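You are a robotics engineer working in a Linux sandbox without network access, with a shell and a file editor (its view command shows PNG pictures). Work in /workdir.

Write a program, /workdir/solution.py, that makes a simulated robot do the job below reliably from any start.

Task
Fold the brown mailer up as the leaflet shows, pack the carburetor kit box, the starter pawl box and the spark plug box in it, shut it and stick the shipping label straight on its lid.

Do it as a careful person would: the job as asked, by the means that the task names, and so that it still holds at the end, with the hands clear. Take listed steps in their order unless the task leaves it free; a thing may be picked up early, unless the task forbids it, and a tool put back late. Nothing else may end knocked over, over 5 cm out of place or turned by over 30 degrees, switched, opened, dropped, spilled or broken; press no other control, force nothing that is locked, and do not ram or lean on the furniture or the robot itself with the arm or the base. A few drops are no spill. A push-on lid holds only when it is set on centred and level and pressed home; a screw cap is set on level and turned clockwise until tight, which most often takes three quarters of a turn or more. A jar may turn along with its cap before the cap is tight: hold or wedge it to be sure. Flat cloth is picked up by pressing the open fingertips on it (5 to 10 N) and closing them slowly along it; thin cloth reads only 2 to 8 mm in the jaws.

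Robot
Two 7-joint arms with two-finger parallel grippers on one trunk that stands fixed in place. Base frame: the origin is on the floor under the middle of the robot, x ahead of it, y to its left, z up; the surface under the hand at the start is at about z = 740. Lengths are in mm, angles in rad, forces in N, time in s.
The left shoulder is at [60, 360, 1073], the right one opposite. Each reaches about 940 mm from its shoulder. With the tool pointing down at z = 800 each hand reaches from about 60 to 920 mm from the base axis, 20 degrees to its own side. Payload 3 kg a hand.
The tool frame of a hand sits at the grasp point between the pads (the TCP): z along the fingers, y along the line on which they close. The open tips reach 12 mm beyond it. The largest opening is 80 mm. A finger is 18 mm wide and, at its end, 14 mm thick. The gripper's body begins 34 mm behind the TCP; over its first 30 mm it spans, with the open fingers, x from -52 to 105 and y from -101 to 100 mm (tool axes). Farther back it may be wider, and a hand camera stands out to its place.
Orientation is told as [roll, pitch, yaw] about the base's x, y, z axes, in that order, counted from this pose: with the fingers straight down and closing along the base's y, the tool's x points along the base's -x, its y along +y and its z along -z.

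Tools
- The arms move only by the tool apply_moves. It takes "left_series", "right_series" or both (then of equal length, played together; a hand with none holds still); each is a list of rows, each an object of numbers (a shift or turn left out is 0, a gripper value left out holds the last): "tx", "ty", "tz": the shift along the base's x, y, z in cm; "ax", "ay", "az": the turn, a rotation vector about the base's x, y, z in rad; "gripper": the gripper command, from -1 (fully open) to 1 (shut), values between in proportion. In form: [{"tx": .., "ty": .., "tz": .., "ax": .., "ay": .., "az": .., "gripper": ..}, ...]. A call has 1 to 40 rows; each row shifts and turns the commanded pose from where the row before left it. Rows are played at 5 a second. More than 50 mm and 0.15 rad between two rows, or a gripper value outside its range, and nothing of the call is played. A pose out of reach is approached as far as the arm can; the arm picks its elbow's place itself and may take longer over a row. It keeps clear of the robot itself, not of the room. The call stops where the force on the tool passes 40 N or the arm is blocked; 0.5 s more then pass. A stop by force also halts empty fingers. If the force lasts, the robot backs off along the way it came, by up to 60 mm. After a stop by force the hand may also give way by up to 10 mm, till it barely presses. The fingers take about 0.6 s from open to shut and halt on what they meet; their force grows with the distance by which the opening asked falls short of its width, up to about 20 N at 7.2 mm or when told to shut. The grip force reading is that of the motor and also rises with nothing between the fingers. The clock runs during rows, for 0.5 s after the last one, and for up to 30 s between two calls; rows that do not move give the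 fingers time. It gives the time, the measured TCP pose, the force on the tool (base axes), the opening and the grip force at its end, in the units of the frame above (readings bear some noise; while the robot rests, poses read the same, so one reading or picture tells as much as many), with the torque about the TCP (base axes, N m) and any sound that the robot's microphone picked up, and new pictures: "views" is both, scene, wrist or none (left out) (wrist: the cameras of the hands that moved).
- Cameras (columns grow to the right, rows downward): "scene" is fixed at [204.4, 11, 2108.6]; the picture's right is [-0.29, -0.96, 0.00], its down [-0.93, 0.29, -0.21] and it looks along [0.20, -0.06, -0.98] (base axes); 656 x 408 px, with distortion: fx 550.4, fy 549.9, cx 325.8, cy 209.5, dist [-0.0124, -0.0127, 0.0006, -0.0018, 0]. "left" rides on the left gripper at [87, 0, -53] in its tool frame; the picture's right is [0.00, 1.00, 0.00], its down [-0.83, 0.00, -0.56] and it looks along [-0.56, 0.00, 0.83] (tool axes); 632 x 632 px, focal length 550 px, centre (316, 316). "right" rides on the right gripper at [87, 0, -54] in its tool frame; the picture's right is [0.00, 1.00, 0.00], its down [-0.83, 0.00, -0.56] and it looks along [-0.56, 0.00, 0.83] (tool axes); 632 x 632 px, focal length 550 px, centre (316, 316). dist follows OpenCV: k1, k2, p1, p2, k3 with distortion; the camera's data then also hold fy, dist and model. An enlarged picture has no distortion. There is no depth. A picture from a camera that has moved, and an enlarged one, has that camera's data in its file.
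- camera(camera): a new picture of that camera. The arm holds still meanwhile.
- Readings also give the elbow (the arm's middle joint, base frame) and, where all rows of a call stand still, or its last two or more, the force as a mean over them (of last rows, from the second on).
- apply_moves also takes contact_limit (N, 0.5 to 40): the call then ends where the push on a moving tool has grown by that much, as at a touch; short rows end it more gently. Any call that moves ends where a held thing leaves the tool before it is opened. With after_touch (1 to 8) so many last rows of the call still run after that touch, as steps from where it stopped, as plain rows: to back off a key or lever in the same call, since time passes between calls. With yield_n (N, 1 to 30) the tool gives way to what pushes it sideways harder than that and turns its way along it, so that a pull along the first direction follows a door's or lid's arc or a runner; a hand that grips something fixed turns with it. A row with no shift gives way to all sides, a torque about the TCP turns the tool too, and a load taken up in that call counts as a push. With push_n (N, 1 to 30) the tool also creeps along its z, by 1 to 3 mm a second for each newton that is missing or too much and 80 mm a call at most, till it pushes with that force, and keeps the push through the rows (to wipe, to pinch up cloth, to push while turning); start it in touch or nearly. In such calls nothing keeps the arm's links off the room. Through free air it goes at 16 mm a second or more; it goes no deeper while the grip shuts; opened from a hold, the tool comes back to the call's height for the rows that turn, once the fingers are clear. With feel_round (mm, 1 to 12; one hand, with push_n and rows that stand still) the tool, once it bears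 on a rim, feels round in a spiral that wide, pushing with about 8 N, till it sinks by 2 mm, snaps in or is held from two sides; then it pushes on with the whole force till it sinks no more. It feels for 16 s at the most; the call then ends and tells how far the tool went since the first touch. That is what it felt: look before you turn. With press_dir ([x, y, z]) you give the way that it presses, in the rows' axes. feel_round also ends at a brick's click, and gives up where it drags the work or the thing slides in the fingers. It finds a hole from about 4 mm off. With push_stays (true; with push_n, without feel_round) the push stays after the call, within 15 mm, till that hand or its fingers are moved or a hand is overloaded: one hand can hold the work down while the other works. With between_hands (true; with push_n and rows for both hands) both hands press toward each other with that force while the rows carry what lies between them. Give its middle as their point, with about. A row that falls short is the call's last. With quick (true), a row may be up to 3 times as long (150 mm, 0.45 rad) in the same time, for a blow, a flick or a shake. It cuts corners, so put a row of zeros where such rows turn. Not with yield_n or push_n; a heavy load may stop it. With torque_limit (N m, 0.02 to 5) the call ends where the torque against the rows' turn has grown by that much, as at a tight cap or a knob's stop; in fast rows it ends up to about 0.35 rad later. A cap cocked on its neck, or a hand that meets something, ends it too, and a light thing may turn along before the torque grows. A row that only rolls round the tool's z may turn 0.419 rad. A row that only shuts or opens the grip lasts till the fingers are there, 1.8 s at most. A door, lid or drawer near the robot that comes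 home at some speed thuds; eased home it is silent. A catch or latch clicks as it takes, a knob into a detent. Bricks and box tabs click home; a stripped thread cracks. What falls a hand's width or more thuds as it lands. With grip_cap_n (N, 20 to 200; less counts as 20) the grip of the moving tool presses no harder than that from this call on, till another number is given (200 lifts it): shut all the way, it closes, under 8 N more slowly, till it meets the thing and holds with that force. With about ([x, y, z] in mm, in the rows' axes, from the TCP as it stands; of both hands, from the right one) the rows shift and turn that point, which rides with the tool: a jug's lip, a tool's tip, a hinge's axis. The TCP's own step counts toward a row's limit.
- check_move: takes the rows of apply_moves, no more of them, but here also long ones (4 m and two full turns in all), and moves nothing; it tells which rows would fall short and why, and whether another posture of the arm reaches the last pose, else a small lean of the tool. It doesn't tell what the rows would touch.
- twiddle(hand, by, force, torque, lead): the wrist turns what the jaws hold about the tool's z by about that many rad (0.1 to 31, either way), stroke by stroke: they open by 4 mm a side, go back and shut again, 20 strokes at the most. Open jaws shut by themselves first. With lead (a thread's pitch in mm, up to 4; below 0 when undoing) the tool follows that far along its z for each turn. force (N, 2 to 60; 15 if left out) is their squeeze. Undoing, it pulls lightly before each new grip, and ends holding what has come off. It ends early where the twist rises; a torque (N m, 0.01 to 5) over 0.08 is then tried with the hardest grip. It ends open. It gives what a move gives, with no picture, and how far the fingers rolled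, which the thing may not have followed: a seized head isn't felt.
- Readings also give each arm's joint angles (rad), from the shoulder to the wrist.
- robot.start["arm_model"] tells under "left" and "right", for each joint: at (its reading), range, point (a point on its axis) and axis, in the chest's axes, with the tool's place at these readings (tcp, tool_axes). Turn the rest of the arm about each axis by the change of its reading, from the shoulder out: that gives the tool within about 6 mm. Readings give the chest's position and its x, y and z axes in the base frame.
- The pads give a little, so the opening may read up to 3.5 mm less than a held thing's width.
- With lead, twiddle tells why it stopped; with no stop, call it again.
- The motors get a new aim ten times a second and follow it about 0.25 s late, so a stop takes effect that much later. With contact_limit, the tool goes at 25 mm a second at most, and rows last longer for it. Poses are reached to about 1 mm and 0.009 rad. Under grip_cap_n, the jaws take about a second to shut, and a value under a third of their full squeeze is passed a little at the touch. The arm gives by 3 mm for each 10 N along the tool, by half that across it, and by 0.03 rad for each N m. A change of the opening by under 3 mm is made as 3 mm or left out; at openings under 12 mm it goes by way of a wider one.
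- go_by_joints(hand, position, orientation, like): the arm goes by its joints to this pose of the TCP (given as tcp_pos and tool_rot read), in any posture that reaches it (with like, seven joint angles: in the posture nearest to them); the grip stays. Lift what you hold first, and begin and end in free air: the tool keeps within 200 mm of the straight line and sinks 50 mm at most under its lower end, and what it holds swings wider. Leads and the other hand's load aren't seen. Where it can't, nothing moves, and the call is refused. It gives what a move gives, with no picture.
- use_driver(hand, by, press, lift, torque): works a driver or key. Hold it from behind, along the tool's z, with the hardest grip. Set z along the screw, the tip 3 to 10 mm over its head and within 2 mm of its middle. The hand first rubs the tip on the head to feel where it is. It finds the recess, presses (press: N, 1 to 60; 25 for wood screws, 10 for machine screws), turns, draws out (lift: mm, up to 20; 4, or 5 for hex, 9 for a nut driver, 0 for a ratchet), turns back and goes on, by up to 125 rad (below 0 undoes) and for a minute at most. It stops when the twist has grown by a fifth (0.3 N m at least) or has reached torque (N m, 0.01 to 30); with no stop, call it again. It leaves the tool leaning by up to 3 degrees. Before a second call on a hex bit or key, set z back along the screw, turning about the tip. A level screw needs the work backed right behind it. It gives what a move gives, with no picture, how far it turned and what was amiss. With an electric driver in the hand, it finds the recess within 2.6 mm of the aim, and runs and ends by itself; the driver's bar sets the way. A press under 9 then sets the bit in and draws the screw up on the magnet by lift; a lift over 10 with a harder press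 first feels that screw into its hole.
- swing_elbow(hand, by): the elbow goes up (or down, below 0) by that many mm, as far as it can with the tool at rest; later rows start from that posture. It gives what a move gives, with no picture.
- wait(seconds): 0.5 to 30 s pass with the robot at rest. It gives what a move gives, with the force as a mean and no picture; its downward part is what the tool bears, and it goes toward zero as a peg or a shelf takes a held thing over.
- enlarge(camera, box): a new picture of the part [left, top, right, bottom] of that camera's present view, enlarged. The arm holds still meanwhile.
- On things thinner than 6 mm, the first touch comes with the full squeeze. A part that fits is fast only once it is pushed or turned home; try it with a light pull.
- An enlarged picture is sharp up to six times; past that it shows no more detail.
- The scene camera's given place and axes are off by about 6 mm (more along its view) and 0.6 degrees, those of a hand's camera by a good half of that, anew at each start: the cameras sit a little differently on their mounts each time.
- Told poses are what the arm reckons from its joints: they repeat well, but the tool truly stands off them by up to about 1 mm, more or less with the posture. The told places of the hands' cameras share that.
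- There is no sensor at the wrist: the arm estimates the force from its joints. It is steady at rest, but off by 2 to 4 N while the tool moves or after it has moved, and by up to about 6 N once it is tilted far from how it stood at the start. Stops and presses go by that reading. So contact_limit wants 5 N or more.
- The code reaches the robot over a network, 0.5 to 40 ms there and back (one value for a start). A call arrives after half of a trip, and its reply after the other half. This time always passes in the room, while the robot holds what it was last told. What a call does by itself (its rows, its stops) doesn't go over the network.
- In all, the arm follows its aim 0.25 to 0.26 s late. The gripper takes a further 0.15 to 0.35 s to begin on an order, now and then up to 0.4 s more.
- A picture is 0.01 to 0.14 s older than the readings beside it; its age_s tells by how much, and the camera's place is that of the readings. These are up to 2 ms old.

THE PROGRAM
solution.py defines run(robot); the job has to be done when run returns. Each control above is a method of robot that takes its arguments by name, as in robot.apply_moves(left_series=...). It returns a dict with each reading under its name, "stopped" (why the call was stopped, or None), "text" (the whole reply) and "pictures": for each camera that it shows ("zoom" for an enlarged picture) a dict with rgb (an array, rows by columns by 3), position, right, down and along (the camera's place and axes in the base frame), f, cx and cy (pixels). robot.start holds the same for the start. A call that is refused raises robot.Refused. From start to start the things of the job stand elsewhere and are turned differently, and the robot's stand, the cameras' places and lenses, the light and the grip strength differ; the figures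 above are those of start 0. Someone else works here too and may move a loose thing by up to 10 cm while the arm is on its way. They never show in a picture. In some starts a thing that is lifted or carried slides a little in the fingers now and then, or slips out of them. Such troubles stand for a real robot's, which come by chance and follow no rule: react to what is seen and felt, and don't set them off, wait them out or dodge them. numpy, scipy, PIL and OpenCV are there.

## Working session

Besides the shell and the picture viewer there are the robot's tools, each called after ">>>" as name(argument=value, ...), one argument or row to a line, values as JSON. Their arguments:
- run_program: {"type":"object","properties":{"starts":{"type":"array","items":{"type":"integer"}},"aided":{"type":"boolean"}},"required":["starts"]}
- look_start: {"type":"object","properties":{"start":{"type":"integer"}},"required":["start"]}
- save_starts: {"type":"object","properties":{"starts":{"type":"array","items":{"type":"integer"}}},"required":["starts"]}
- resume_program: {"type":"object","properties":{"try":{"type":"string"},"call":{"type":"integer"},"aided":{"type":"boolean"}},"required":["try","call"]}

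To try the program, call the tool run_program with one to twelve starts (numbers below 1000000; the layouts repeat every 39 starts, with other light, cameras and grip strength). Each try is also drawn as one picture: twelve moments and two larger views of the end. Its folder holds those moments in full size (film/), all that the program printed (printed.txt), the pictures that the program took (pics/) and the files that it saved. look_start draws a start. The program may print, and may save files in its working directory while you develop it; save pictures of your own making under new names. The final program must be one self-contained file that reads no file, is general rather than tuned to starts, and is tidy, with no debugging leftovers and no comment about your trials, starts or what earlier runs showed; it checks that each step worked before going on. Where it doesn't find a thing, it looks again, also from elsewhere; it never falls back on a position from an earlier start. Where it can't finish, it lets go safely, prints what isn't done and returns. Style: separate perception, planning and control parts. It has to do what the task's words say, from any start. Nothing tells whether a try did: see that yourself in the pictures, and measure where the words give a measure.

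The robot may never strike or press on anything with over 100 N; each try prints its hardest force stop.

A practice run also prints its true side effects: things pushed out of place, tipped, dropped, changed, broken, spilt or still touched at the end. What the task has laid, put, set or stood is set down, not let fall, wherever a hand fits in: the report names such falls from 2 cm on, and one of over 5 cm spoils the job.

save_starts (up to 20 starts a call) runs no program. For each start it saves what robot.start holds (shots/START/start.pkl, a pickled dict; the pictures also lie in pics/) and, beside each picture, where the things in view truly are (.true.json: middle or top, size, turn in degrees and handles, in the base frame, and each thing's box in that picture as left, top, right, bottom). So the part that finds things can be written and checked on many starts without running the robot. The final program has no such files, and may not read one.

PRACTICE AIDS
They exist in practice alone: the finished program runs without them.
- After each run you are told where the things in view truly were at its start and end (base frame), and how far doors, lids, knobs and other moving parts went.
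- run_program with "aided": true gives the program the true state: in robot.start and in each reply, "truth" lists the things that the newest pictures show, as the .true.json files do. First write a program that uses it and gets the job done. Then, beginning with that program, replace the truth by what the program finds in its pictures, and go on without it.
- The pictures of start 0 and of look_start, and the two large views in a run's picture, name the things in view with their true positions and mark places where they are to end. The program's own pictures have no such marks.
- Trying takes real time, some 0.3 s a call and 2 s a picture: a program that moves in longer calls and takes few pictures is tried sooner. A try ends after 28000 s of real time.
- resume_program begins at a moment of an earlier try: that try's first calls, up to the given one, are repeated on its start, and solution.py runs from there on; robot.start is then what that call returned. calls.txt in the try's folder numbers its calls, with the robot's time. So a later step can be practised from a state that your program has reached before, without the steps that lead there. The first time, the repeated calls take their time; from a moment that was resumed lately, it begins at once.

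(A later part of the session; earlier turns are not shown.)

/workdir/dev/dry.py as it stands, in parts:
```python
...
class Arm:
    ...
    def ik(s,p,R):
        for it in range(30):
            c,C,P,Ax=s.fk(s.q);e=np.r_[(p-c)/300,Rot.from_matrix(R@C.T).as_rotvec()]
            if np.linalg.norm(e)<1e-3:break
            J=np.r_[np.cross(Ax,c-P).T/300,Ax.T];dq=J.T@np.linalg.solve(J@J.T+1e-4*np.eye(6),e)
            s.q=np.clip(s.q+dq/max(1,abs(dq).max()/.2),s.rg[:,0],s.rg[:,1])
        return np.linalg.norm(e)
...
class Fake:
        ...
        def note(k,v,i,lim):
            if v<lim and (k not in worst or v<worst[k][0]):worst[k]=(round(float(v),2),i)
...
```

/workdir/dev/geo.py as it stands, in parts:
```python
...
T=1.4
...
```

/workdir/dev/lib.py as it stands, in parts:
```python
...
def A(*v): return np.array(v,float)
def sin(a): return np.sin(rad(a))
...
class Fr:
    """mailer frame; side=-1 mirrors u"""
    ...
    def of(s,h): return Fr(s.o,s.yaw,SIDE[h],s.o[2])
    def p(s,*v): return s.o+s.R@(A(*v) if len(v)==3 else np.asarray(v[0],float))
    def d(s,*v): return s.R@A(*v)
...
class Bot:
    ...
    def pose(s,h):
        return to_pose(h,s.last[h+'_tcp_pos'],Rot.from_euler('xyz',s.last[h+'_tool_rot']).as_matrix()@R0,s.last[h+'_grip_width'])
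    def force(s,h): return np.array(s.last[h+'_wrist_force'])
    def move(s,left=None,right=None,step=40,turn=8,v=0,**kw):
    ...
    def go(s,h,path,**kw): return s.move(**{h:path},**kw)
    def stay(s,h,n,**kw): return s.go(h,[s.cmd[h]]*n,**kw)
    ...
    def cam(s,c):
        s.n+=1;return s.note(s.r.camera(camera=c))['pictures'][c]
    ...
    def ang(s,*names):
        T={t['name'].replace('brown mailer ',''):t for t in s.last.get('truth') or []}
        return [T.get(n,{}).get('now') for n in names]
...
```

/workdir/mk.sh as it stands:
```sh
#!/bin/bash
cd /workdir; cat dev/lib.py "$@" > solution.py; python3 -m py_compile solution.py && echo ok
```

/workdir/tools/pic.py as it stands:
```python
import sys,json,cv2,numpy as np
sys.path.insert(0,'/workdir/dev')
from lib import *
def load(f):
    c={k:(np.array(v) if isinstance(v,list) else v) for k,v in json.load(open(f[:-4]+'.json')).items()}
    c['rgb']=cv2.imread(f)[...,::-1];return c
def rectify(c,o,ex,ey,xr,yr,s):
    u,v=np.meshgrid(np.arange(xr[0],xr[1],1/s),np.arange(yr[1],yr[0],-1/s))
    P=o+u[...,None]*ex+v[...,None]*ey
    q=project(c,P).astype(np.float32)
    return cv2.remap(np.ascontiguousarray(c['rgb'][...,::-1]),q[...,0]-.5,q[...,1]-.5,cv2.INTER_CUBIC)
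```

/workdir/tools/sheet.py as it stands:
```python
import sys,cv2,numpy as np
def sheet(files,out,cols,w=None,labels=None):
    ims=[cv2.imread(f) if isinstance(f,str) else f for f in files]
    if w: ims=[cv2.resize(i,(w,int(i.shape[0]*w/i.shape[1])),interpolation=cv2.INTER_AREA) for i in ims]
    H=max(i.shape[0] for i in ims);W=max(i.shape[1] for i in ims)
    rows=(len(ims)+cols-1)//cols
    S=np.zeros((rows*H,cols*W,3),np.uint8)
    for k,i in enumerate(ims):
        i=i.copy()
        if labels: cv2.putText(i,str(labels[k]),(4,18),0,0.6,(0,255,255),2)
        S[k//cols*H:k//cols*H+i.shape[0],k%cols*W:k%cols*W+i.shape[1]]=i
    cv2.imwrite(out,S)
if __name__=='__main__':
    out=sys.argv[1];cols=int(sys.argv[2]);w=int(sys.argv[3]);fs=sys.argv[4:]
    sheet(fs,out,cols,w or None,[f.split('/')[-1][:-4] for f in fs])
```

>>> run_program(
  starts=[24],
  aided=true,
)

```text
start 24: the program ran to its end; ended at 71 s after 51 calls; force stops 0; side effects: none; picture: runs/025_start24/film.png
truly, at the start (base frame, mm): brown mailer middle [501.0, -9.0, 741.0], turned -89.0 degrees; carburetor kit box middle [618.0, 336.0, 748.0], turned 94.0 degrees; brown mailer inside top [505.0, -9.0, 743.0], turned -89.0 degrees; starter pawl box middle [731.0, 319.0, 748.0], turned 43.0 degrees; spark plug box middle [448.0, 355.0, 751.0], turned -173.0 degrees; shipping label middle [490.0, -388.0, 815.0], turned -67.0 degrees; brown mailer right outer wall middle [504.0, -140.0, 741.0], turned to 0.0 degrees (shut 90.0, open 0.0); brown mailer right back ear middle [596.0, -130.0, 741.0], turned to 0.0 degrees (shut 90.0, open 0.0); brown mailer right wall top middle [505.0, -176.0, 741.0], turned to 0.0 degrees (shut 90.0, open 0.0); brown mailer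 left inner wall middle [496.0, 193.0, 741.0], turned to 0.0 degrees (shut 90.0, open 0.0); brown mailer right inner wall middle [505.0, -211.0, 741.0], turned to 0.0 degrees (shut 90.0, open 0.0); brown mailer back wall middle [595.0, -7.0, 741.0], turned to -0.0 degrees (shut 90.0, open 0.0); brown mailer left wall top middle [497.0, 158.0, 741.0], turned to 0.0 degrees (shut 90.0, open 0.0); brown mailer right lid wing middle [691.0, -116.0, 741.0], turned to 0.0 degrees (shut 90.0, open 0.0); brown mailer front wall middle [407.0, -11.0, 741.0], turned to 0.0 degrees (shut 90.0, open 0.0); brown mailer left outer wall middle [498.0, 122.0, 741.0], turned to 0.0 degrees (shut 90.0, open 0.0)
truly, at the end (base frame, mm): brown mailer middle [515.0, -20.0, 742.0], turned -89.0 degrees; carburetor kit box middle [618.0, 336.0, 748.0], turned 94.0 degrees; brown mailer inside top [519.0, -20.0, 743.0], turned -89.0 degrees; starter pawl box middle [731.0, 319.0, 748.0], turned 43.0 degrees; shipping label middle [490.0, -388.0, 815.0], turned -67.0 degrees; brown mailer back wall middle [609.0, -19.0, 742.0], turned to -0.0 degrees (shut 90.0, open 0.0); brown mailer left inner wall middle [513.0, 182.0, 742.0], turned to 0.6 degrees (shut 90.0, open 0.0); brown mailer right back ear middle [609.0, -142.0, 742.0], turned to 0.0 degrees (shut 90.0, open 0.0); brown mailer right outer wall middle [516.0, -151.0, 742.0], turned to 0.0 degrees (shut 90.0, open 0.0); brown mailer left wall top middle [513.0, 147.0, 742.0], turned to 0.3 degrees (shut 90.0, open 0.0); brown mailer left outer wall middle [513.0, 111.0, 742.0], turned to 0.0 degrees (shut 90.0, open 0.0); brown mailer front wall middle [421.0, -21.0, 742.0], turned to 0.4 degrees (shut 90.0, open 0.0); brown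 mailer right front ear middle [423.0, -143.0, 742.0], turned to 0.0 degrees (shut 90.0, open 0.0); brown mailer lid middle [701.0, -18.0, 741.0], turned to 0.0 degrees (shut 90.0, open 0.0); brown mailer right inner wall middle [517.0, -222.0, 742.0], turned to -0.0 degrees (shut 90.0, open 0.0); brown mailer right lid wing middle [703.0, -130.0, 742.0], turned to 0.0 degrees (shut 90.0, open 0.0)
truly, parts that move: brown mailer right outer wall turns from 90 (shut) to 0 (open) degrees: 0 at the start, 0 to 0 on the way, 0 at the end; brown mailer right back ear turns from 90 (shut) to 0 (open) degrees: 0 at the start, 0 to 0 on the way, 0 at the end; brown mailer right wall top turns from 90 (shut) to 0 (open) degrees: 0 at the start, 0 to 0 on the way, 0 at the end; brown mailer left inner wall turns from 90 (shut) to 0 (open) degrees: 0 at the start, 0 to 9.7 on the way, 0.6 at the end; brown mailer right inner wall turns from 90 (shut) to 0 (open) degrees: 0 at the start, 0 to 0 on the way, -0 at the end; brown mailer back wall turns from 90 (shut) to 0 (open) degrees: -0 at the start, -0 to -0 on the way, -0 at the end; brown mailer left wall top turns from 90 (shut) to 0 (open) degrees: 0 at the start, 0 to 8.7 on the way, 0.3 at the end; brown mailer right lid wing turns from 90 (shut) to 0 (open) degrees: 0 at the start, 0 to 0 on the way, 0 at the end
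   dz [-0.  -0.2  0.1] [-0.9  1.  -0.2]
side [-0.9  0.3  0.9] [-2.4 -2.   1.2] [0.1 0.6 1.9] [-0.8  1.7 -0.4] [1.0] [1.0] [505.0, -7.0, 742.0] -90.0
   rest [1.0]
   dz [ 0.2  0.2 -0.8] [0.1 0.4 0.7]
pad [0.6 1.  2.1] [ 0.4 -2.2  1.8] [0.6 0.4 0.6] [-0.1  0.2  0. ] [0.4] [0.4] [507.0, -6.0, 742.0] -91.0
   rest [0.4]
   dz [-0.6  0.7  0.4] [-0.5  4.3 -0.1]
side [-0.2  0.8  0. ] [-9.2 -0.5  1.9] [-0.1  0.9  1. ] [-0.3  1.5  1.2] [0.0, 1.1, 1.1] [0.0, 1.1, 1.1] [509.0, -10.0, 742.0] -91.0
   rest [None, 1.1, 1.1]
   dz [-0.4  0.6  0.1] [-0.8  3.7 -0.3]
outer [-0.1  1.4 -1.1] [-8.5 -0.6  0.5] [-10.5  -1.3   1.5] [-12.1  -1.9   3.7] [1.5, 3.0, 2.8] [-0.0, 8.7, 9.7] [512.0, -14.0, 742.0] -90.0
   rest [None, 0.4, 0.6]
   dz [-0.6  0.4 -0.5] [-0.2  3.5 -0.6]
pad [0.1 2.2 1.4] [-7.6  0.7  1.5] [-12.   -0.1   2.1] [-16.4   0.8   4.1] [-0.0, 3.7, 3.9] [-0.0, 8.3, 9.4] [515.0, -22.0, 742.0] -89.0
   rest [0.0, 0.3, 0.6]
```

```bash
cd /workdir; cat > tools/top.py <<'E'
import sys;sys.path.insert(0,'/workdir/tools')
from pic import *
from sheet import sheet
ims=[];ns=[int(a) for a in sys.argv[1:]]
for n in ns:
    c=load(f'/workdir/shots/{n}/pics/000_scene.png');s=.33
    im=rectify(c,A(0,0,740),-Y,X,(-600,600),(200,1100),s)
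    for x in range(300,1100,100): cv2.line(im,(0,int((1100-x)*s)),(12 if x%500 else 400,int((1100-x)*s)),(0,255,255),1)
    cv2.line(im,(198,0),(198,300),(0,255,255),1)
    ims.append(im)
sheet(ims,'/workdir/v/a.png',4,None,ns)
E
python3 tools/top.py 1 5 6 12 18 19 22 25 26 34 36 20 23 28 31 15
```

```text
(no output)
```

View /workdir/v/a.png

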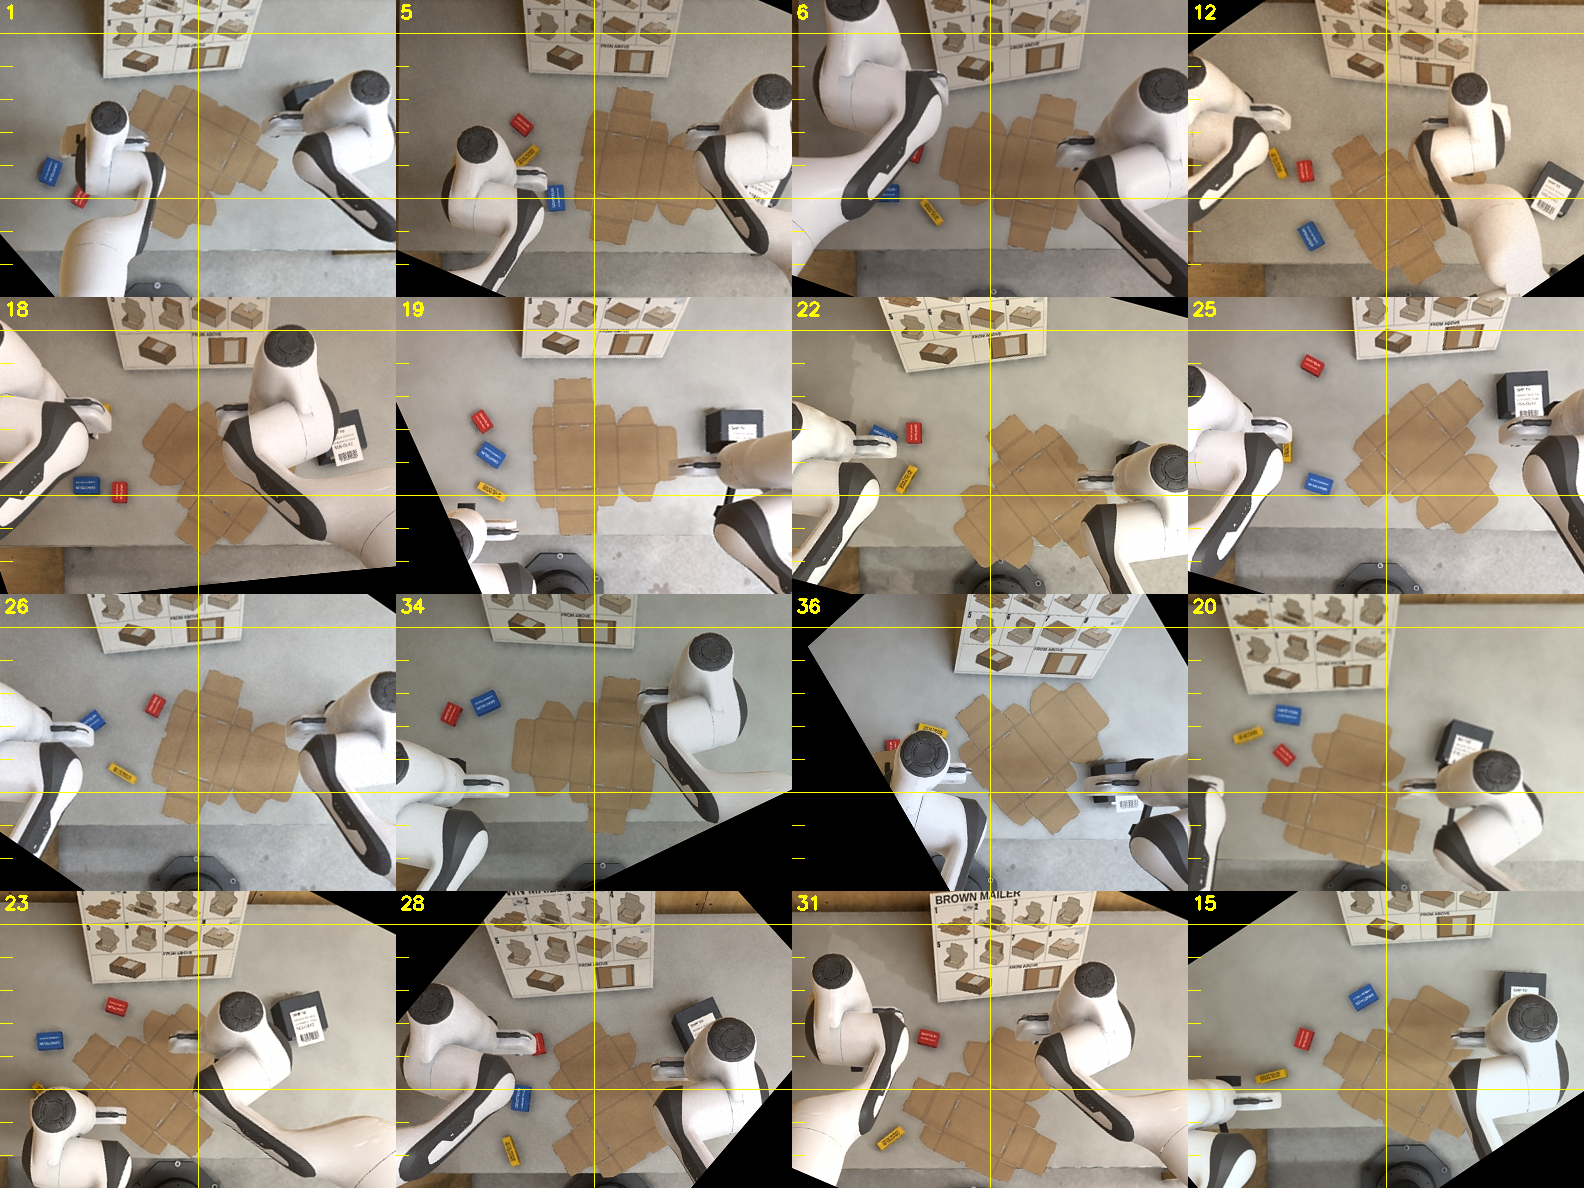

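```bash
cd /workdir; cat > dev/e3.py <<'E'
def here(b):
    m=b.T['brown mailer'];return Fr(m['centre'],m['yaw'])
def job(b):
    F=here(b);L=F.of('left')
    b.move(left=L(200,-120,200,0),right=F(200,10,200,0,(15,0)))
    def park(h):
        F=here(b).of(h);b.go(h,[b.cmd[h]._replace(p=np.r_[b.cmd[h].p[:2],900]),F(260,-40,200,45)])
    def hold(h,n,u,v,t,lean):
        F=here(b).of(h);b.go(h,[F(u,v,120,t,lean),F(u,v,40,t,lean),F(u,v,9,t,lean)],step=30)
        b.stay(h,10,push_n=n,push_stays=True,press_dir=[0,0,-1])
    def trial(name,h,pt,out,t,lam,part,over,fw,step,face='side',top=10):
        F=here(b).of(h);out=A(*out);o3=F.d(*out,0)
        half=9 if face=='side' else 13.3
        def mk(d,z):
            q=A(*pt)+out*(d+half);return F(*q,z+half*sin(lam),t,out*lam)
        b.go(h,[mk(14,100),mk(14,30),mk(12,5)],step=30)
        z0=.5
        b.go(h,[mk(8,z0+1),mk(4,z0+1)],step=3);e=b.pose(h).p-mk(4,z0).p
        b.go(h,mk(-over,z0+1-e[2]),step=4);f1=b.force(h)@o3;dz=(b.pose(h).p-mk(-over,0).p)[2]
        b.go(h,mk(-over-fw*top,top),step=step,views='wrist');f2=b.force(h)@o3
        if None in b.ang(*part):b.cam('scene')
        a=b.ang(*part)
        print(f'{name} {face} lam{lam} over{over} fw{fw} st{step}: z {dz:.1f} N {f1:.1f} {f2:.1f}',a,b.T['brown mailer']['centre'][:2],b.T['brown mailer']['yaw'],'OK' if f2>4 else '--')
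        b.go(h,[mk(-over,3),mk(10,3),mk(10,25)],step=15)
        b.go(h,[mk(-45-over,25),mk(-45-over,6),mk(-45-over,3.6),mk(-45-over,30)],step=15)
    for face,lam,over,fw,step in(('side',0,8,.4,4),('side',2,8,.4,4),('side',4,8,.4,4),('side',2,8,.4,12),('side',2,8,0,4),('outer',1.5,8,.4,4)):
        s=face=='side'
        hold('right',15,10 if s else 40,35,180,(12,10));trial('front','left',(30 if s else 50,-126.3),(0,-1),0 if s else 90,lam,['front wall'],over,fw,step,face,7);park('left');park('right')
        hold('left',15,5,-20,0,(12,-10));trial('back ','right',(10,304),(0,1),180 if s else 90,lam,['back wall','lid','tuck flap'],over,fw,step,face,14);park('right')
        trial('right','right',(232.3,-10),(1,0),90 if s else 0,lam,['right outer wall','right wall top','right inner wall'],over,fw,step,face);park('right');park('left')
        hold('right',15,5,-10,0,(12,0));trial('left ','left',(232.3,-5),(1,0),90 if s else 0,lam,['left outer wall','left wall top','left inner wall'],over,fw,step,face);park('left');park('right')
E
./mk.sh dev/e3.py; time python3 dev/dry.py 24 | tail -20
```

```text
ok
   DRY call 204: {'right reach': (-0.17, 19)}
   DRY call 205: {'right reach': (-0.16, 0)}
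   DRY call 206: {'right reach': (-0.14, 0)}
   DRY call 207: {'right reach': (-0.11, 0)}
   DRY call 209: {'right reach': (-0.17, 2)}
   DRY call 210: {'right reach': (-0.12, 0), 'right j4': (0.0, 9)}
   DRY call 211: {'right reach': (-1.84, 12), 'right j4': (0.0, 0), 'right j2': (0.0, 3)}
   DRY call 212: {'right reach': (-1.83, 9), 'right j2': (0.0, 0)}
   DRY call 213: {'right reach': (-1.84, 3), 'right j2': (0.0, 0)}
   DRY call 214: {'right reach': (-1.85, 3), 'right j2': (0.0, 0)}
   DRY call 215: {'right reach': (-1.84, 1), 'right j2': (0.0, 0)}
   DRY call 216: {'right reach': (-1.85, 2), 'right j2': (0.0, 0)}
   DRY call 217: {'right reach': (-1.85, 7), 'right j2': (0.0, 0), 'hands body/body': (6.6, 4)}
   DRY call 218: {'right reach': (-1.85, 8), 'right j2': (0.0, 0), 'hands body/body': (15.3, 0)}
   DRY call 220: {'right reach': (-1.83, 0), 'right j2': (0.0, 0)}
   DRY call 221: {'right reach': (-1.8, 0), 'right j2': (0.0, 0)}
   DRY call 227: {'hands body/body': (6.7, 4)}
   DRY call 228: {'hands body/body': (15.5, 0)}
   DRY call 229: {'right reach': (-1.84, 10), 'right j2': (0.0, 0)}
dry done 229 calls {'right': [-0.18, 1.73, -0.12, 0.1, 1.13, 2.99, 0.25], 'left': [-0.65, -0.36, 0.95, 2.64, 0.43, 0.76, -0.81]}
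real	0m6.662s
user	0m6.835s
sys	0m0.032s
```

```bash
cd /workdir; python3 - <<'E'
s=open('dev/e3.py').read()
i=s.index("    for face,lam")
s=s[:i]+'''    def drag(h,x,y,n,step):
        F=here(b).of(h);d=A(x,y,740)-F.o;b.go(h,[F(0,40,120,0,(10,0)),F(0,40,30,0,(10,0)),F(0,40,8,0,(10,0))],step=30)
        b.stay(h,8,push_n=n,press_dir=[0,0,-1])
        b.go(h,b.cmd[h]+d,step=step,push_n=n,press_dir=[0,0,-1]);f=b.force(h);b.go(h,b.cmd[h]+60*Z,views='wrist')
        if hasattr(b.r,'arm'):
            for t in b.r.s['truth']:
                if t['name']=='brown mailer':t['centre']=[x,y,741]
            b.note(b.r.s)
        print('drag',n,step,d,'left',A(x,y,740)-here(b).o,here(b).yaw,f);park(h)
    V=(('side',0,8,.4,4),('side',2,8,.4,4),('side',4,8,.4,4),('side',2,8,.4,12),('side',2,8,0,4),('outer',1.5,8,.4,4))
    for i,(face,lam,over,fw,step) in enumerate(V):
        s=face=='side'
        if i in(2,4):drag('right',500,0,6,10)
        hold('right',15,10 if s else 50,35 if s else 50,180,(12,10));trial('front','left',(30 if s else 60,-126.3),(0,-1),0 if s else 90,lam,['front wall'],over,fw,step,face,7);park('left');park('right')
    for i,(face,lam,over,fw,step) in enumerate(V):
        s=face=='side'
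        if i%2==0:drag('left',445,-10,10,(10,20,30)[i//2])
        hold('left',15,5,-20,0,(12,-10));trial('back ','right',(20,304),(0,1),180 if s else 90,lam,['back wall','lid','tuck flap'],over,fw,step,face,14);park('right')
        trial('right','right',(232.3,-10),(1,0),90 if s else 0,lam,['right outer wall','right wall top','right inner wall'],over,fw,step,face);park('right');park('left')
        hold('right',15,5,-10,0,(12,0));trial('left ','left',(232.3,-5),(1,0),90 if s else 0,lam,['left outer wall','left wall top','left inner wall'],over,fw,step,face);park('left');park('right')
'''
open('dev/e3.py','w').write(s)
E
./mk.sh dev/e3.py; time python3 dev/dry.py 24 | tail -20
```

```text
ok
   DRY call 230: {'right j2': (0.1, 0), 'right j4': (0.01, 3)}
   DRY call 231: {'right reach': (-0.3, 3), 'right j4': (0.0, 0), 'right j2': (0.0, 2)}
   DRY call 232: {'right reach': (-0.49, 3), 'right j2': (0.0, 0), 'arms': (6.99, 3)}
   DRY call 234: {'right reach': (-0.3, 0), 'right j2': (0.0, 0), 'right j4': (0.0, 1)}
   DRY call 235: {'right reach': (-1.0, 4), 'right j2': (0.0, 0), 'arms': (-64.52, 4)}
   DRY call 236: {'right reach': (-1.88, 12), 'right j2': (0.0, 0), 'arms': (-23.5, 0)}
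   DRY call 237: {'right reach': (-2.04, 9), 'right j2': (0.0, 0), 'arms': (-104.96, 6)}
   DRY call 238: {'right reach': (-2.05, 0), 'right j2': (0.0, 0), 'arms': (-56.02, 0)}
   DRY call 239: {'right reach': (-2.05, 0), 'right j2': (0.0, 0), 'arms': (-58.86, 3)}
   DRY call 240: {'right reach': (-2.04, 0), 'right j2': (0.0, 0), 'arms': (-58.85, 0)}
   DRY call 241: {'right reach': (-2.04, 2), 'right j2': (0.0, 0), 'arms': (-66.66, 4)}
   DRY call 242: {'right reach': (-2.03, 6), 'right j2': (0.0, 0), 'arms': (-58.85, 2), 'hands body/body': (6.6, 4), 'right trunk': (23.98, 7)}
   DRY call 243: {'right reach': (-1.96, 0), 'right j2': (0.0, 0), 'hands body/body': (15.3, 0), 'arms': (-107.8, 5)}
   DRY call 244: {'arms': (-55.22, 0)}
   DRY call 245: {'right reach': (-2.17, 13), 'right j2': (0.0, 0), 'right trunk': (-106.03, 12)}
   DRY call 246: {'right reach': (-2.15, 0), 'right j2': (0.0, 0), 'right trunk': (-99.8, 0)}
   DRY call 252: {'hands body/body': (6.7, 4)}
   DRY call 253: {'hands body/body': (15.5, 0)}
   DRY call 254: {'right reach': (-2.0, 0), 'right j2': (0.0, 0), 'right trunk': (-48.36, 0)}
dry done 254 calls {'right': [0.68, 1.73, 0.06, 0.1, -1.35, 2.99, -1.5], 'left': [-0.37, -0.5, 0.75, 2.8, 0.48, 0.78, -0.81]}
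real	0m6.533s
user	0m6.673s
sys	0m0.040s
```

```bash
cd /workdir; python3 - <<'E'
s=open('dev/dry.py').read()
s=s.replace("            s.q=np.clip(","            if it==0:g=np.zeros(7);g[2]=-.08*(s.q[2]-.1);dq+=g-np.linalg.pinv(J)@(J@g)\n            s.q=np.clip(")
open('dev/dry.py','w').write(s)
E
python3 dev/dry.py 24 | head -20
```

```text
   DRY call 5: {'arms': (22.9, 3)}
   DRY call 6: {'arms': (13.5, 3)}
   DRY call 7: {'arms': (10.82, 1)}
   DRY call 8: {'arms': (13.26, 0)}
   DRY call 9: {'arms': (-23.53, 8), 'hands blk/blk': (24.8, 5)}
   DRY call 10: {'arms': (-21.54, 0)}
   DRY call 16: {'arms': (19.89, 3)}
   DRY call 17: {'arms': (17.13, 1)}
   DRY call 18: {'arms': (19.67, 0)}
   DRY call 19: {'arms': (-18.14, 8), 'hands blk/blk': (27.0, 5)}
   DRY call 20: {'arms': (-17.56, 0)}
   DRY call 34: {'arms': (-11.41, 9)}
   DRY call 35: {'arms': (-12.29, 0)}
   DRY call 41: {'arms': (20.4, 3)}
   DRY call 42: {'arms': (17.73, 0)}
   DRY call 43: {'arms': (20.19, 0)}
   DRY call 44: {'arms': (-17.73, 8), 'hands blk/blk': (27.0, 5)}
   DRY call 45: {'arms': (-17.13, 0)}
   DRY call 56: {'arms': (20.45, 3)}
   DRY call 57: {'arms': (19.98, 1)}
```

```bash
cd /workdir; python3 - <<'E'
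s=open('dev/e3.py').read()
s=s.replace("mk(-45-over,","mk(-18-over,").replace("35 if s else 50,180,(12,10))","40 if s else 50,180,(19,10))").replace("10 if s else 50,","20 if s else 50,").replace("(30 if s else 60,-126.3)","(40 if s else 65,-126.3)")
s=s.replace("hold('left',15,5,-20,0,(12,-10))","hold('left',15,5,-20,0,(18,-10))")
open('dev/e3.py','w').write(s)
E
./mk.sh dev/e3.py; python3 dev/dry.py 24 | head -20
```

```text
ok
dry done 254 calls {'right': [0.3, -0.38, -0.06, 2.81, -0.03, 0.71, -0.53], 'left': [0.48, -0.39, -0.18, 2.82, -0.1, 0.71, -0.38]}
```

>>> run_program(
  starts=[24],
  aided=true,
)

```text
start 24: the program crashed; ended at 62 s after 25 calls; force stops 0; side effects: none; picture: runs/026_start24/film.png
truly, at the start (base frame, mm): brown mailer middle [501.0, -9.0, 741.0], turned -89.0 degrees; carburetor kit box middle [618.0, 336.0, 748.0], turned 94.0 degrees; brown mailer inside top [505.0, -9.0, 743.0], turned -89.0 degrees; starter pawl box middle [731.0, 319.0, 748.0], turned 43.0 degrees; spark plug box middle [448.0, 355.0, 751.0], turned -173.0 degrees; shipping label middle [490.0, -388.0, 815.0], turned -67.0 degrees; brown mailer right outer wall middle [504.0, -140.0, 741.0], turned to 0.0 degrees (shut 90.0, open 0.0); brown mailer right back ear middle [596.0, -130.0, 741.0], turned to 0.0 degrees (shut 90.0, open 0.0); brown mailer right wall top middle [505.0, -176.0, 741.0], turned to 0.0 degrees (shut 90.0, open 0.0); brown mailer left inner wall middle [496.0, 193.0, 741.0], turned to 0.0 degrees (shut 90.0, open 0.0); brown mailer right inner wall middle [505.0, -211.0, 741.0], turned to 0.0 degrees (shut 90.0, open 0.0); brown mailer back wall middle [595.0, -7.0, 741.0], turned to -0.0 degrees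 (shut 90.0, open 0.0); brown mailer left wall top middle [497.0, 158.0, 741.0], turned to 0.0 degrees (shut 90.0, open 0.0); brown mailer right lid wing middle [691.0, -116.0, 741.0], turned to 0.0 degrees (shut 90.0, open 0.0); brown mailer front wall middle [407.0, -11.0, 741.0], turned to 0.0 degrees (shut 90.0, open 0.0); brown mailer left outer wall middle [498.0, 122.0, 741.0], turned to 0.0 degrees (shut 90.0, open 0.0)
truly, at the end (base frame, mm): brown mailer middle [503.0, 0.0, 742.0], turned -93.0 degrees; carburetor kit box middle [618.0, 336.0, 748.0], turned 94.0 degrees; brown mailer inside top [507.0, 0.0, 743.0], turned -93.0 degrees; starter pawl box middle [731.0, 319.0, 748.0], turned 43.0 degrees; shipping label middle [490.0, -388.0, 815.0], turned -67.0 degrees; brown mailer back wall middle [597.0, -5.0, 742.0], turned to -0.0 degrees (shut 90.0, open 0.0); brown mailer front wall middle [409.0, 5.0, 742.0], turned to 0.6 degrees (shut 90.0, open 0.0); brown mailer right outer wall middle [496.0, -131.0, 742.0], turned to 0.0 degrees (shut 90.0, open 0.0); brown mailer right back ear middle [589.0, -127.0, 742.0], turned to 0.0 degrees (shut 90.0, open 0.0); brown mailer left back ear middle [603.0, 117.0, 742.0], turned to 0.0 degrees (shut 90.0, open 0.0); brown mailer left outer wall middle [510.0, 131.0, 742.0], turned to 0.0 degrees (shut 90.0, open 0.0); brown mailer lid middle [689.0, -11.0, 741.0], turned to -0.0 degrees (shut 90.0, open 0.0); brown mailer right wall top middle [493.0, -167.0, 742.0], turned to 0.0 degrees (shut 90.0, open 0.0); brown mailer left wall top middle [513.0, 167.0, 742.0], turned to 0.0 degrees (shut 90.0, open 0.0); brown mailer left front ear middle [417.0, 128.0, 742.0], turned to 0.0 degrees (shut 90.0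, open 0.0); brown mailer right lid wing middle [684.0, -122.0, 742.0], turned to 0.0 degrees (shut 90.0, open 0.0)
truly, parts that move: brown mailer right outer wall turns from 90 (shut) to 0 (open) degrees: 0 at the start, 0 to 0 on the way, 0 at the end; brown mailer right back ear turns from 90 (shut) to 0 (open) degrees: 0 at the start, 0 to 0 on the way, 0 at the end; brown mailer right wall top turns from 90 (shut) to 0 (open) degrees: 0 at the start, 0 to 0 on the way, 0 at the end; brown mailer left inner wall turns from 90 (shut) to 0 (open) degrees: 0 at the start, 0 to 0 on the way, -0 at the end; brown mailer right inner wall turns from 90 (shut) to 0 (open) degrees: 0 at the start, 0 to 0 on the way, 0 at the end; brown mailer back wall turns from 90 (shut) to 0 (open) degrees: -0 at the start, -0 to -0 on the way, -0 at the end; brown mailer left wall top turns from 90 (shut) to 0 (open) degrees: 0 at the start, 0 to 0 on the way, 0 at the end; brown mailer right lid wing turns from 90 (shut) to 0 (open) degrees: 0 at the start, 0 to 0 on the way, 0 at the end
front side lam0 over8 fw0.4 st4: z 0.1 N 7.9 9.0 [4.1] [507.0, -9.0] -90.0 OK
front side lam2 over8 fw0.4 st4: z -0.0 N 7.6 -1.6 [1.3] [513.0, -6.0] -93.0 --
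Traceback (most recent call last):
  File "solution.py", line 101, in run
    try: job(b)
         ~~~^^^
  File "solution.py", line 140, in job
    if i in(2,4):drag('right',500,0,6,10)
                 ~~~~^^^^^^^^^^^^^^^^^^^^
  File "solution.py", line 133, in drag
    for t in b.r.s['truth']:
             ~~~~~^^^^^^^^^
TypeError: 'function' object is not subscriptable
```

```bash
cd /workdir; python3 - <<'E'
s=open('dev/e3.py').read()
s=s.replace("hasattr(b.r,'arm')","type(b.r).__name__=='Fake'").replace("',15,","',24,")
s=s.replace("20 if s else 50,","-5 if s else 40,").replace("(40 if s else 65,-126.3)","(26 if s else 65,-126.3)").replace("40 if s else 50,180,(19,10)","45 if s else 50,180,(21,10)")
open('dev/e3.py','w').write(s)
E
./mk.sh dev/e3.py; python3 dev/dry.py 24 | head -6
```

```text
ok
   DRY call 9: {'arms': (11.79, 7)}
   DRY call 10: {'arms': (11.47, 0)}
   DRY call 19: {'arms': (18.1, 7)}
   DRY call 20: {'arms': (15.98, 0)}
   DRY call 34: {'arms': (24.84, 7)}
   DRY call 35: {'arms': (21.55, 1)}
```

>>> run_program(
  starts=[24],
  aided=true,
)

```text
start 24: the program ran to its end; ended at 21 s after 10 calls; force stops 0; side effects: po box is still touched; picture: runs/027_start24/film.png
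truly, at the start (base frame, mm): brown mailer middle [501.0, -9.0, 741.0], turned -89.0 degrees; carburetor kit box middle [618.0, 336.0, 748.0], turned 94.0 degrees; brown mailer inside top [505.0, -9.0, 743.0], turned -89.0 degrees; starter pawl box middle [731.0, 319.0, 748.0], turned 43.0 degrees; spark plug box middle [448.0, 355.0, 751.0], turned -173.0 degrees; shipping label middle [490.0, -388.0, 815.0], turned -67.0 degrees; brown mailer right outer wall middle [504.0, -140.0, 741.0], turned to 0.0 degrees (shut 90.0, open 0.0); brown mailer right back ear middle [596.0, -130.0, 741.0], turned to 0.0 degrees (shut 90.0, open 0.0); brown mailer right wall top middle [505.0, -176.0, 741.0], turned to 0.0 degrees (shut 90.0, open 0.0); brown mailer left inner wall middle [496.0, 193.0, 741.0], turned to 0.0 degrees (shut 90.0, open 0.0); brown mailer right inner wall middle [505.0, -211.0, 741.0], turned to 0.0 degrees (shut 90.0, open 0.0); brown mailer back wall middle [595.0, -7.0, 741.0], turned to -0.0 degrees (shut 90.0, open 0.0); brown mailer left wall top middle [497.0, 158.0, 741.0], turned to 0.0 degrees (shut 90.0, open 0.0); brown mailer right lid wing middle [691.0, -116.0, 741.0], turned to 0.0 degrees (shut 90.0, open 0.0); brown mailer front wall middle [407.0, -11.0, 741.0], turned to 0.0 degrees (shut 90.0, open 0.0); brown mailer left outer wall middle [498.0, 122.0, 741.0], turned to 0.0 degrees (shut 90.0, open 0.0)
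truly, at the end (base frame, mm): brown mailer middle [505.0, -9.0, 742.0], turned -89.0 degrees; carburetor kit box middle [618.0, 336.0, 748.0], turned 94.0 degrees; brown mailer inside top [509.0, -9.0, 743.0], turned -89.0 degrees; starter pawl box middle [731.0, 319.0, 748.0], turned 43.0 degrees; spark plug box middle [448.0, 355.0, 751.0], turned -173.0 degrees; shipping label middle [490.0, -388.0, 815.0], turned -67.0 degrees; brown mailer back wall middle [599.0, -8.0, 742.0], turned to 0.0 degrees (shut 90.0, open 0.0); brown mailer left back ear middle [596.0, 115.0, 742.0], turned to 0.0 degrees (shut 90.0, open 0.0); brown mailer left outer wall middle [503.0, 122.0, 742.0], turned to 0.0 degrees (shut 90.0, open 0.0); brown mailer front wall middle [411.0, -10.0, 742.0], turned to 1.2 degrees (shut 90.0, open 0.0); brown mailer lid middle [692.0, -6.0, 742.0], turned to -0.0 degrees (shut 90.0, open 0.0); brown mailer left front ear middle [411.0, 112.0, 742.0], turned to 0.0 degrees (shut 90.0, open 0.0); brown mailer left wall top middle [503.0, 158.0, 742.0], turned to 0.0 degrees (shut 90.0, open 0.0); brown mailer left lid wing middle [691.0, 105.0, 742.0], turned to 0.0 degrees (shut 90.0, open 0.0); brown mailer right lid wing middle [694.0, -117.0, 742.0], turned to 0.0 degrees (shut 90.0, open 0.0); brown mailer right front ear middle [414.0, -133.0, 742.0], turned to 0.0 degrees (shut 90.0, open 0.0)
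truly, parts that move: brown mailer right outer wall turns from 90 (shut) to 0 (open) degrees: 0 at the start, 0 to 0 on the way, 0 at the end; brown mailer right back ear turns from 90 (shut) to 0 (open) degrees: 0 at the start, 0 to 0 on the way, 0 at the end; brown mailer right wall top turns from 90 (shut) to 0 (open) degrees: 0 at the start, 0 to 0 on the way, 0 at the end; brown mailer left inner wall turns from 90 (shut) to 0 (open) degrees: 0 at the start, 0 to 0 on the way, 0 at the end; brown mailer right inner wall turns from 90 (shut) to 0 (open) degrees: 0 at the start, 0 to 0 on the way, 0 at the end; brown mailer back wall turns from 90 (shut) to 0 (open) degrees: -0 at the start, -0 to 0.1 on the way, 0 at the end; brown mailer left wall top turns from 90 (shut) to 0 (open) degrees: 0 at the start, 0 to 0 on the way, 0 at the end; brown mailer right lid wing turns from 90 (shut) to 0 (open) degrees: 0 at the start, 0 to 0 on the way, 0 at the end
front side lam0 over8 fw0.4 st4: z 0.6 N 8.2 12.3 [3.2] [505.0, -9.0] -89.0 OK
#10 t=21.3 L p=[389.9  15.1 878.1] e=[ -70.6 -235.2  -74.1] F=[-1.4  1.6  1. ] w=0.0 q=[ 0.3  0.2  0.5  2.5 -0.1  0.5  0.9]  left hand out of reach, approached as far as the arm can: row 3 (row 3: the arm would meet the other arm; short by 22.0 mm and 0.0 rad)
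ENDED None
```

```bash
cd /workdir; python3 - <<'E'
s=open('dev/e3.py').read()
s=s.replace("[b.cmd[h]._replace(p=np.r_[b.cmd[h].p[:2],900]),F(260,-40,200,45)]","[b.cmd[h]+F.d(0,0,12),b.cmd[h]+F.d(110,0,80),F(260,-40,200,45)]")
s=s.replace("[mk(14,100),mk(14,30),mk(12,5)]","[mk(14,80)+F.d(80,0,0),mk(14,30),mk(12,5)]")
open('dev/e3.py','w').write(s)
E
./mk.sh dev/e3.py; python3 dev/dry.py 24 | head -6
```

```text
ok
   DRY call 9: {'arms': (11.79, 7)}
   DRY call 10: {'arms': (11.11, 0)}
   DRY call 19: {'arms': (18.14, 7)}
   DRY call 20: {'arms': (16.95, 0)}
   DRY call 34: {'arms': (24.94, 7)}
   DRY call 35: {'arms': (23.75, 0)}
```

>>> run_program(
  starts=[24],
  aided=true,
)

```text
start 24: the program ran to its end; ended at 206 s after 83 calls; force stops 1, the hardest at 40 N; side effects: po box is still touched; picture: runs/028_start24/film.png
truly, at the start (base frame, mm): brown mailer middle [501.0, -9.0, 741.0], turned -89.0 degrees; carburetor kit box middle [618.0, 336.0, 748.0], turned 94.0 degrees; brown mailer inside top [505.0, -9.0, 743.0], turned -89.0 degrees; starter pawl box middle [731.0, 319.0, 748.0], turned 43.0 degrees; spark plug box middle [448.0, 355.0, 751.0], turned -173.0 degrees; shipping label middle [490.0, -388.0, 815.0], turned -67.0 degrees; brown mailer right outer wall middle [504.0, -140.0, 741.0], turned to 0.0 degrees (shut 90.0, open 0.0); brown mailer right back ear middle [596.0, -130.0, 741.0], turned to 0.0 degrees (shut 90.0, open 0.0); brown mailer right wall top middle [505.0, -176.0, 741.0], turned to 0.0 degrees (shut 90.0, open 0.0); brown mailer left inner wall middle [496.0, 193.0, 741.0], turned to 0.0 degrees (shut 90.0, open 0.0); brown mailer right inner wall middle [505.0, -211.0, 741.0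], turned to 0.0 degrees (shut 90.0, open 0.0); brown mailer back wall middle [595.0, -7.0, 741.0], turned to -0.0 degrees (shut 90.0, open 0.0); brown mailer left wall top middle [497.0, 158.0, 741.0], turned to 0.0 degrees (shut 90.0, open 0.0); brown mailer right lid wing middle [691.0, -116.0, 741.0], turned to 0.0 degrees (shut 90.0, open 0.0); brown mailer front wall middle [407.0, -11.0, 741.0], turned to 0.0 degrees (shut 90.0, open 0.0); brown mailer left outer wall middle [498.0, 122.0, 741.0], turned to 0.0 degrees (shut 90.0, open 0.0)
truly, at the end (base frame, mm): brown mailer middle [446.0, -11.0, 741.0], turned -94.0 degrees; carburetor kit box middle [618.0, 336.0, 748.0], turned 94.0 degrees; brown mailer inside top [450.0, -12.0, 743.0], turned -94.0 degrees; starter pawl box middle [731.0, 319.0, 748.0], turned 43.0 degrees; spark plug box middle [448.0, 355.0, 751.0], turned -173.0 degrees; brown mailer tuck flap middle [720.0, -32.0, 742.0], turned to -0.0 degrees (shut 90.0, open 0.0); brown mailer front wall middle [353.0, -4.0, 742.0], turned to 0.0 degrees (shut 90.0, open 0.0); brown mailer back wall middle [540.0, -19.0, 741.0], turned to -0.0 degrees (shut 90.0, open 0.0); brown mailer left outer wall middle [456.0, 119.0, 742.0], turned to 0.0 degrees (shut 90.0, open 0.0); brown mailer lid middle [632.0, -26.0, 742.0], turned to 0.0 degrees (shut 90.0, open 0.0); brown mailer right outer wall middle [436.0, -142.0, 742.0], turned to 0.0 degrees (shut 90.0, open 0.0); brown mailer right front ear middle [344.0, -126.0, 742.0], turned to 0.0 degrees (shut 90.0, open 0.0); brown mailer right lid wing middle [624.0, -137.0, 742.0], turned to 0.0 degrees (shut 90.0, open 0.0); brown mailer left wall top middle [459.0, 155.0, 742.0], turned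 to 0.0 degrees (shut 90.0, open 0.0); brown mailer left back ear middle [548.0, 104.0, 742.0], turned to 0.0 degrees (shut 90.0, open 0.0); brown mailer right back ear middle [529.0, -141.0, 742.0], turned to 0.0 degrees (shut 90.0, open 0.0)
truly, parts that move: brown mailer right outer wall turns from 90 (shut) to 0 (open) degrees: 0 at the start, 0 to 0 on the way, 0 at the end; brown mailer right back ear turns from 90 (shut) to 0 (open) degrees: 0 at the start, 0 to 0 on the way, 0 at the end; brown mailer right wall top turns from 90 (shut) to 0 (open) degrees: 0 at the start, 0 to 0 on the way, -0 at the end; brown mailer left inner wall turns from 90 (shut) to 0 (open) degrees: 0 at the start, 0 to 0 on the way, -0 at the end; brown mailer right inner wall turns from 90 (shut) to 0 (open) degrees: 0 at the start, 0 to 0 on the way, -0 at the end; brown mailer back wall turns from 90 (shut) to 0 (open) degrees: -0 at the start, -0 to 0.2 on the way, -0 at the end; brown mailer left wall top turns from 90 (shut) to 0 (open) degrees: 0 at the start, 0 to 0 on the way, 0 at the end; brown mailer right lid wing turns from 90 (shut) to 0 (open) degrees: 0 at the start, 0 to 0 on the way, 0 at the end
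front side lam0 over8 fw0.4 st4: z 0.9 N 10.7 11.4 [3.4] [505.0, -9.0] -89.0 OK
front side lam2 over8 fw0.4 st4: z -0.0 N 8.5 -0.9 [1.0] [508.0, -11.0] -90.0 --
drag 6 10 [-6. 12.  0.] left [-2.  2.  0.] -91.0 [ 1.3 -2.3  3.9]
front side lam4 over8 fw0.4 st4: z 0.1 N 7.5 -0.4 [1.1] [506.0, -1.0] -92.0 --
front side lam2 over8 fw0.4 st12: z -0.1 N 11.9 0.2 [1.2] [510.0, -1.0] -93.0 --
drag 6 10 [-7.  3.  0.] left [-3.  1.  0.] -93.0 [ 2.1 -0.8  3.2]
front side lam2 over8 fw0 st4: z -0.1 N 11.7 7.2 [3.4] [507.0, -1.0] -94.0 OK
front outer lam1.5 over8 fw0.4 st4: z 0.3 N 10.7 10.2 [1.9] [509.0, -2.0] -95.0 OK
drag 10 10 [-63.  -6.   0.] left [-7.  2.  0.] -94.0 [4.1 1.5 8.8]
back  side lam0 over8 fw0.4 st4: z -0.1 N 19.4 16.0 [0.2, 1.6, -0.0] [445.0, -11.0] -95.0 OK
#83 t=206.2 R p=[760.6 -56.4 752. ] e=[-12.2  -1.9 -25.2] F=[ 0.3 -0.8  0.7] w=6.2 q=[ 0.1  1.2  0.5  1.1 -0.6  1.  -2.4] STOP stopped in row 4 (right hand): the force on the tool passed its limit at 40 N (the readings are from after the stop); the commanded pose is 
ENDED stopped in row 4 (right hand): the force on the tool passed its limit at 40 N (the readings are from after the stop); the commanded pose is now the measured one
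```

```bash
cd /workdir; python3 - <<'E'
s=open('dev/e3.py').read()
a=s.index("        z0=.5");e=s.index("    def drag")
s=s[:a]+'''        z0=.3;c=A(0,0,0.)
        b.go(h,[mk(8,z0+1.2),mk(4,z0+1.2)],step=3);c[2]=1.2-(b.pose(h).p-mk(4,z0).p)[2]
        b.go(h,mk(-over/2,z0)+c,step=4);dz1=(b.pose(h).p-mk(-over,0).p)[2];c[2]+=np.clip(z0-dz1,-1,1)
        b.go(h,mk(-over,z0)+c,step=4);f1=b.force(h)@o3;dz=(b.pose(h).p-mk(-over,0).p)[2];fz=b.force(h)[2]
        b.go(h,mk(-over-fw*top,top),step=step,views='wrist');f2=b.force(h)@o3;z2=(b.pose(h).p-mk(-over,0).p)[2]
        if None in b.ang(*part):b.cam('scene')
        a=b.ang(*part)
        print(f'{name} {face[0]} l{lam} o{over} f{fw} s{step}: z {dz1:.1f} {dz:.1f} {z2:.1f} Fz {fz:.0f} N {f1:.0f} {f2:.0f}',*a,b.T['brown mailer']['yaw'],'OK' if f2>3.5 else '--')
        b.go(h,[mk(10,top),mk(10,25)],step=15)
        b.go(h,[mk(-18-over,25),mk(-18-over,8),mk(-18-over,4.3),mk(-18-over,30)],step=12)
'''+s[e:]
s=s.replace("z+half*sin(lam)","z+half*abs(sin(lam))")
a=s.index("    V=(");e=s.index("    for i,(face")
s=s[:a]+"    V=(('side',0,6,0,4),('side',-1.5,6,0,4),('side',0,4,.1,10),('side',-1.5,8,0,10),('side',0,8,.1,2),('outer',0,6,0,4))\n"+s[e:]
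s=s.replace("drag('left',445,-10,10,(10,20,30)[i//2])","drag('left',425,-10,10,(10,20,30)[i//2])").replace("if i in(2,4):drag('right',500,0,6,10)","if i in(3,):drag('right',495,0,6,10)")
s=s.replace("def trial(name,","def trial(*a):\n        try:trial_(*a)\n        except Stop:pass\n    def trial_(name,")
open('dev/e3.py','w').write(s)
E
./mk.sh dev/e3.py; python3 dev/dry.py 24 | head -6
```

```text
ok
   DRY call 10: {'arms': (13.52, 8)}
   DRY call 11: {'arms': (12.74, 0)}
   DRY call 18: {'arms': (24.6, 0)}
   DRY call 19: {'arms': (23.84, 1)}
   DRY call 21: {'arms': (8.54, 8)}
   DRY call 22: {'arms': (7.69, 0)}
```

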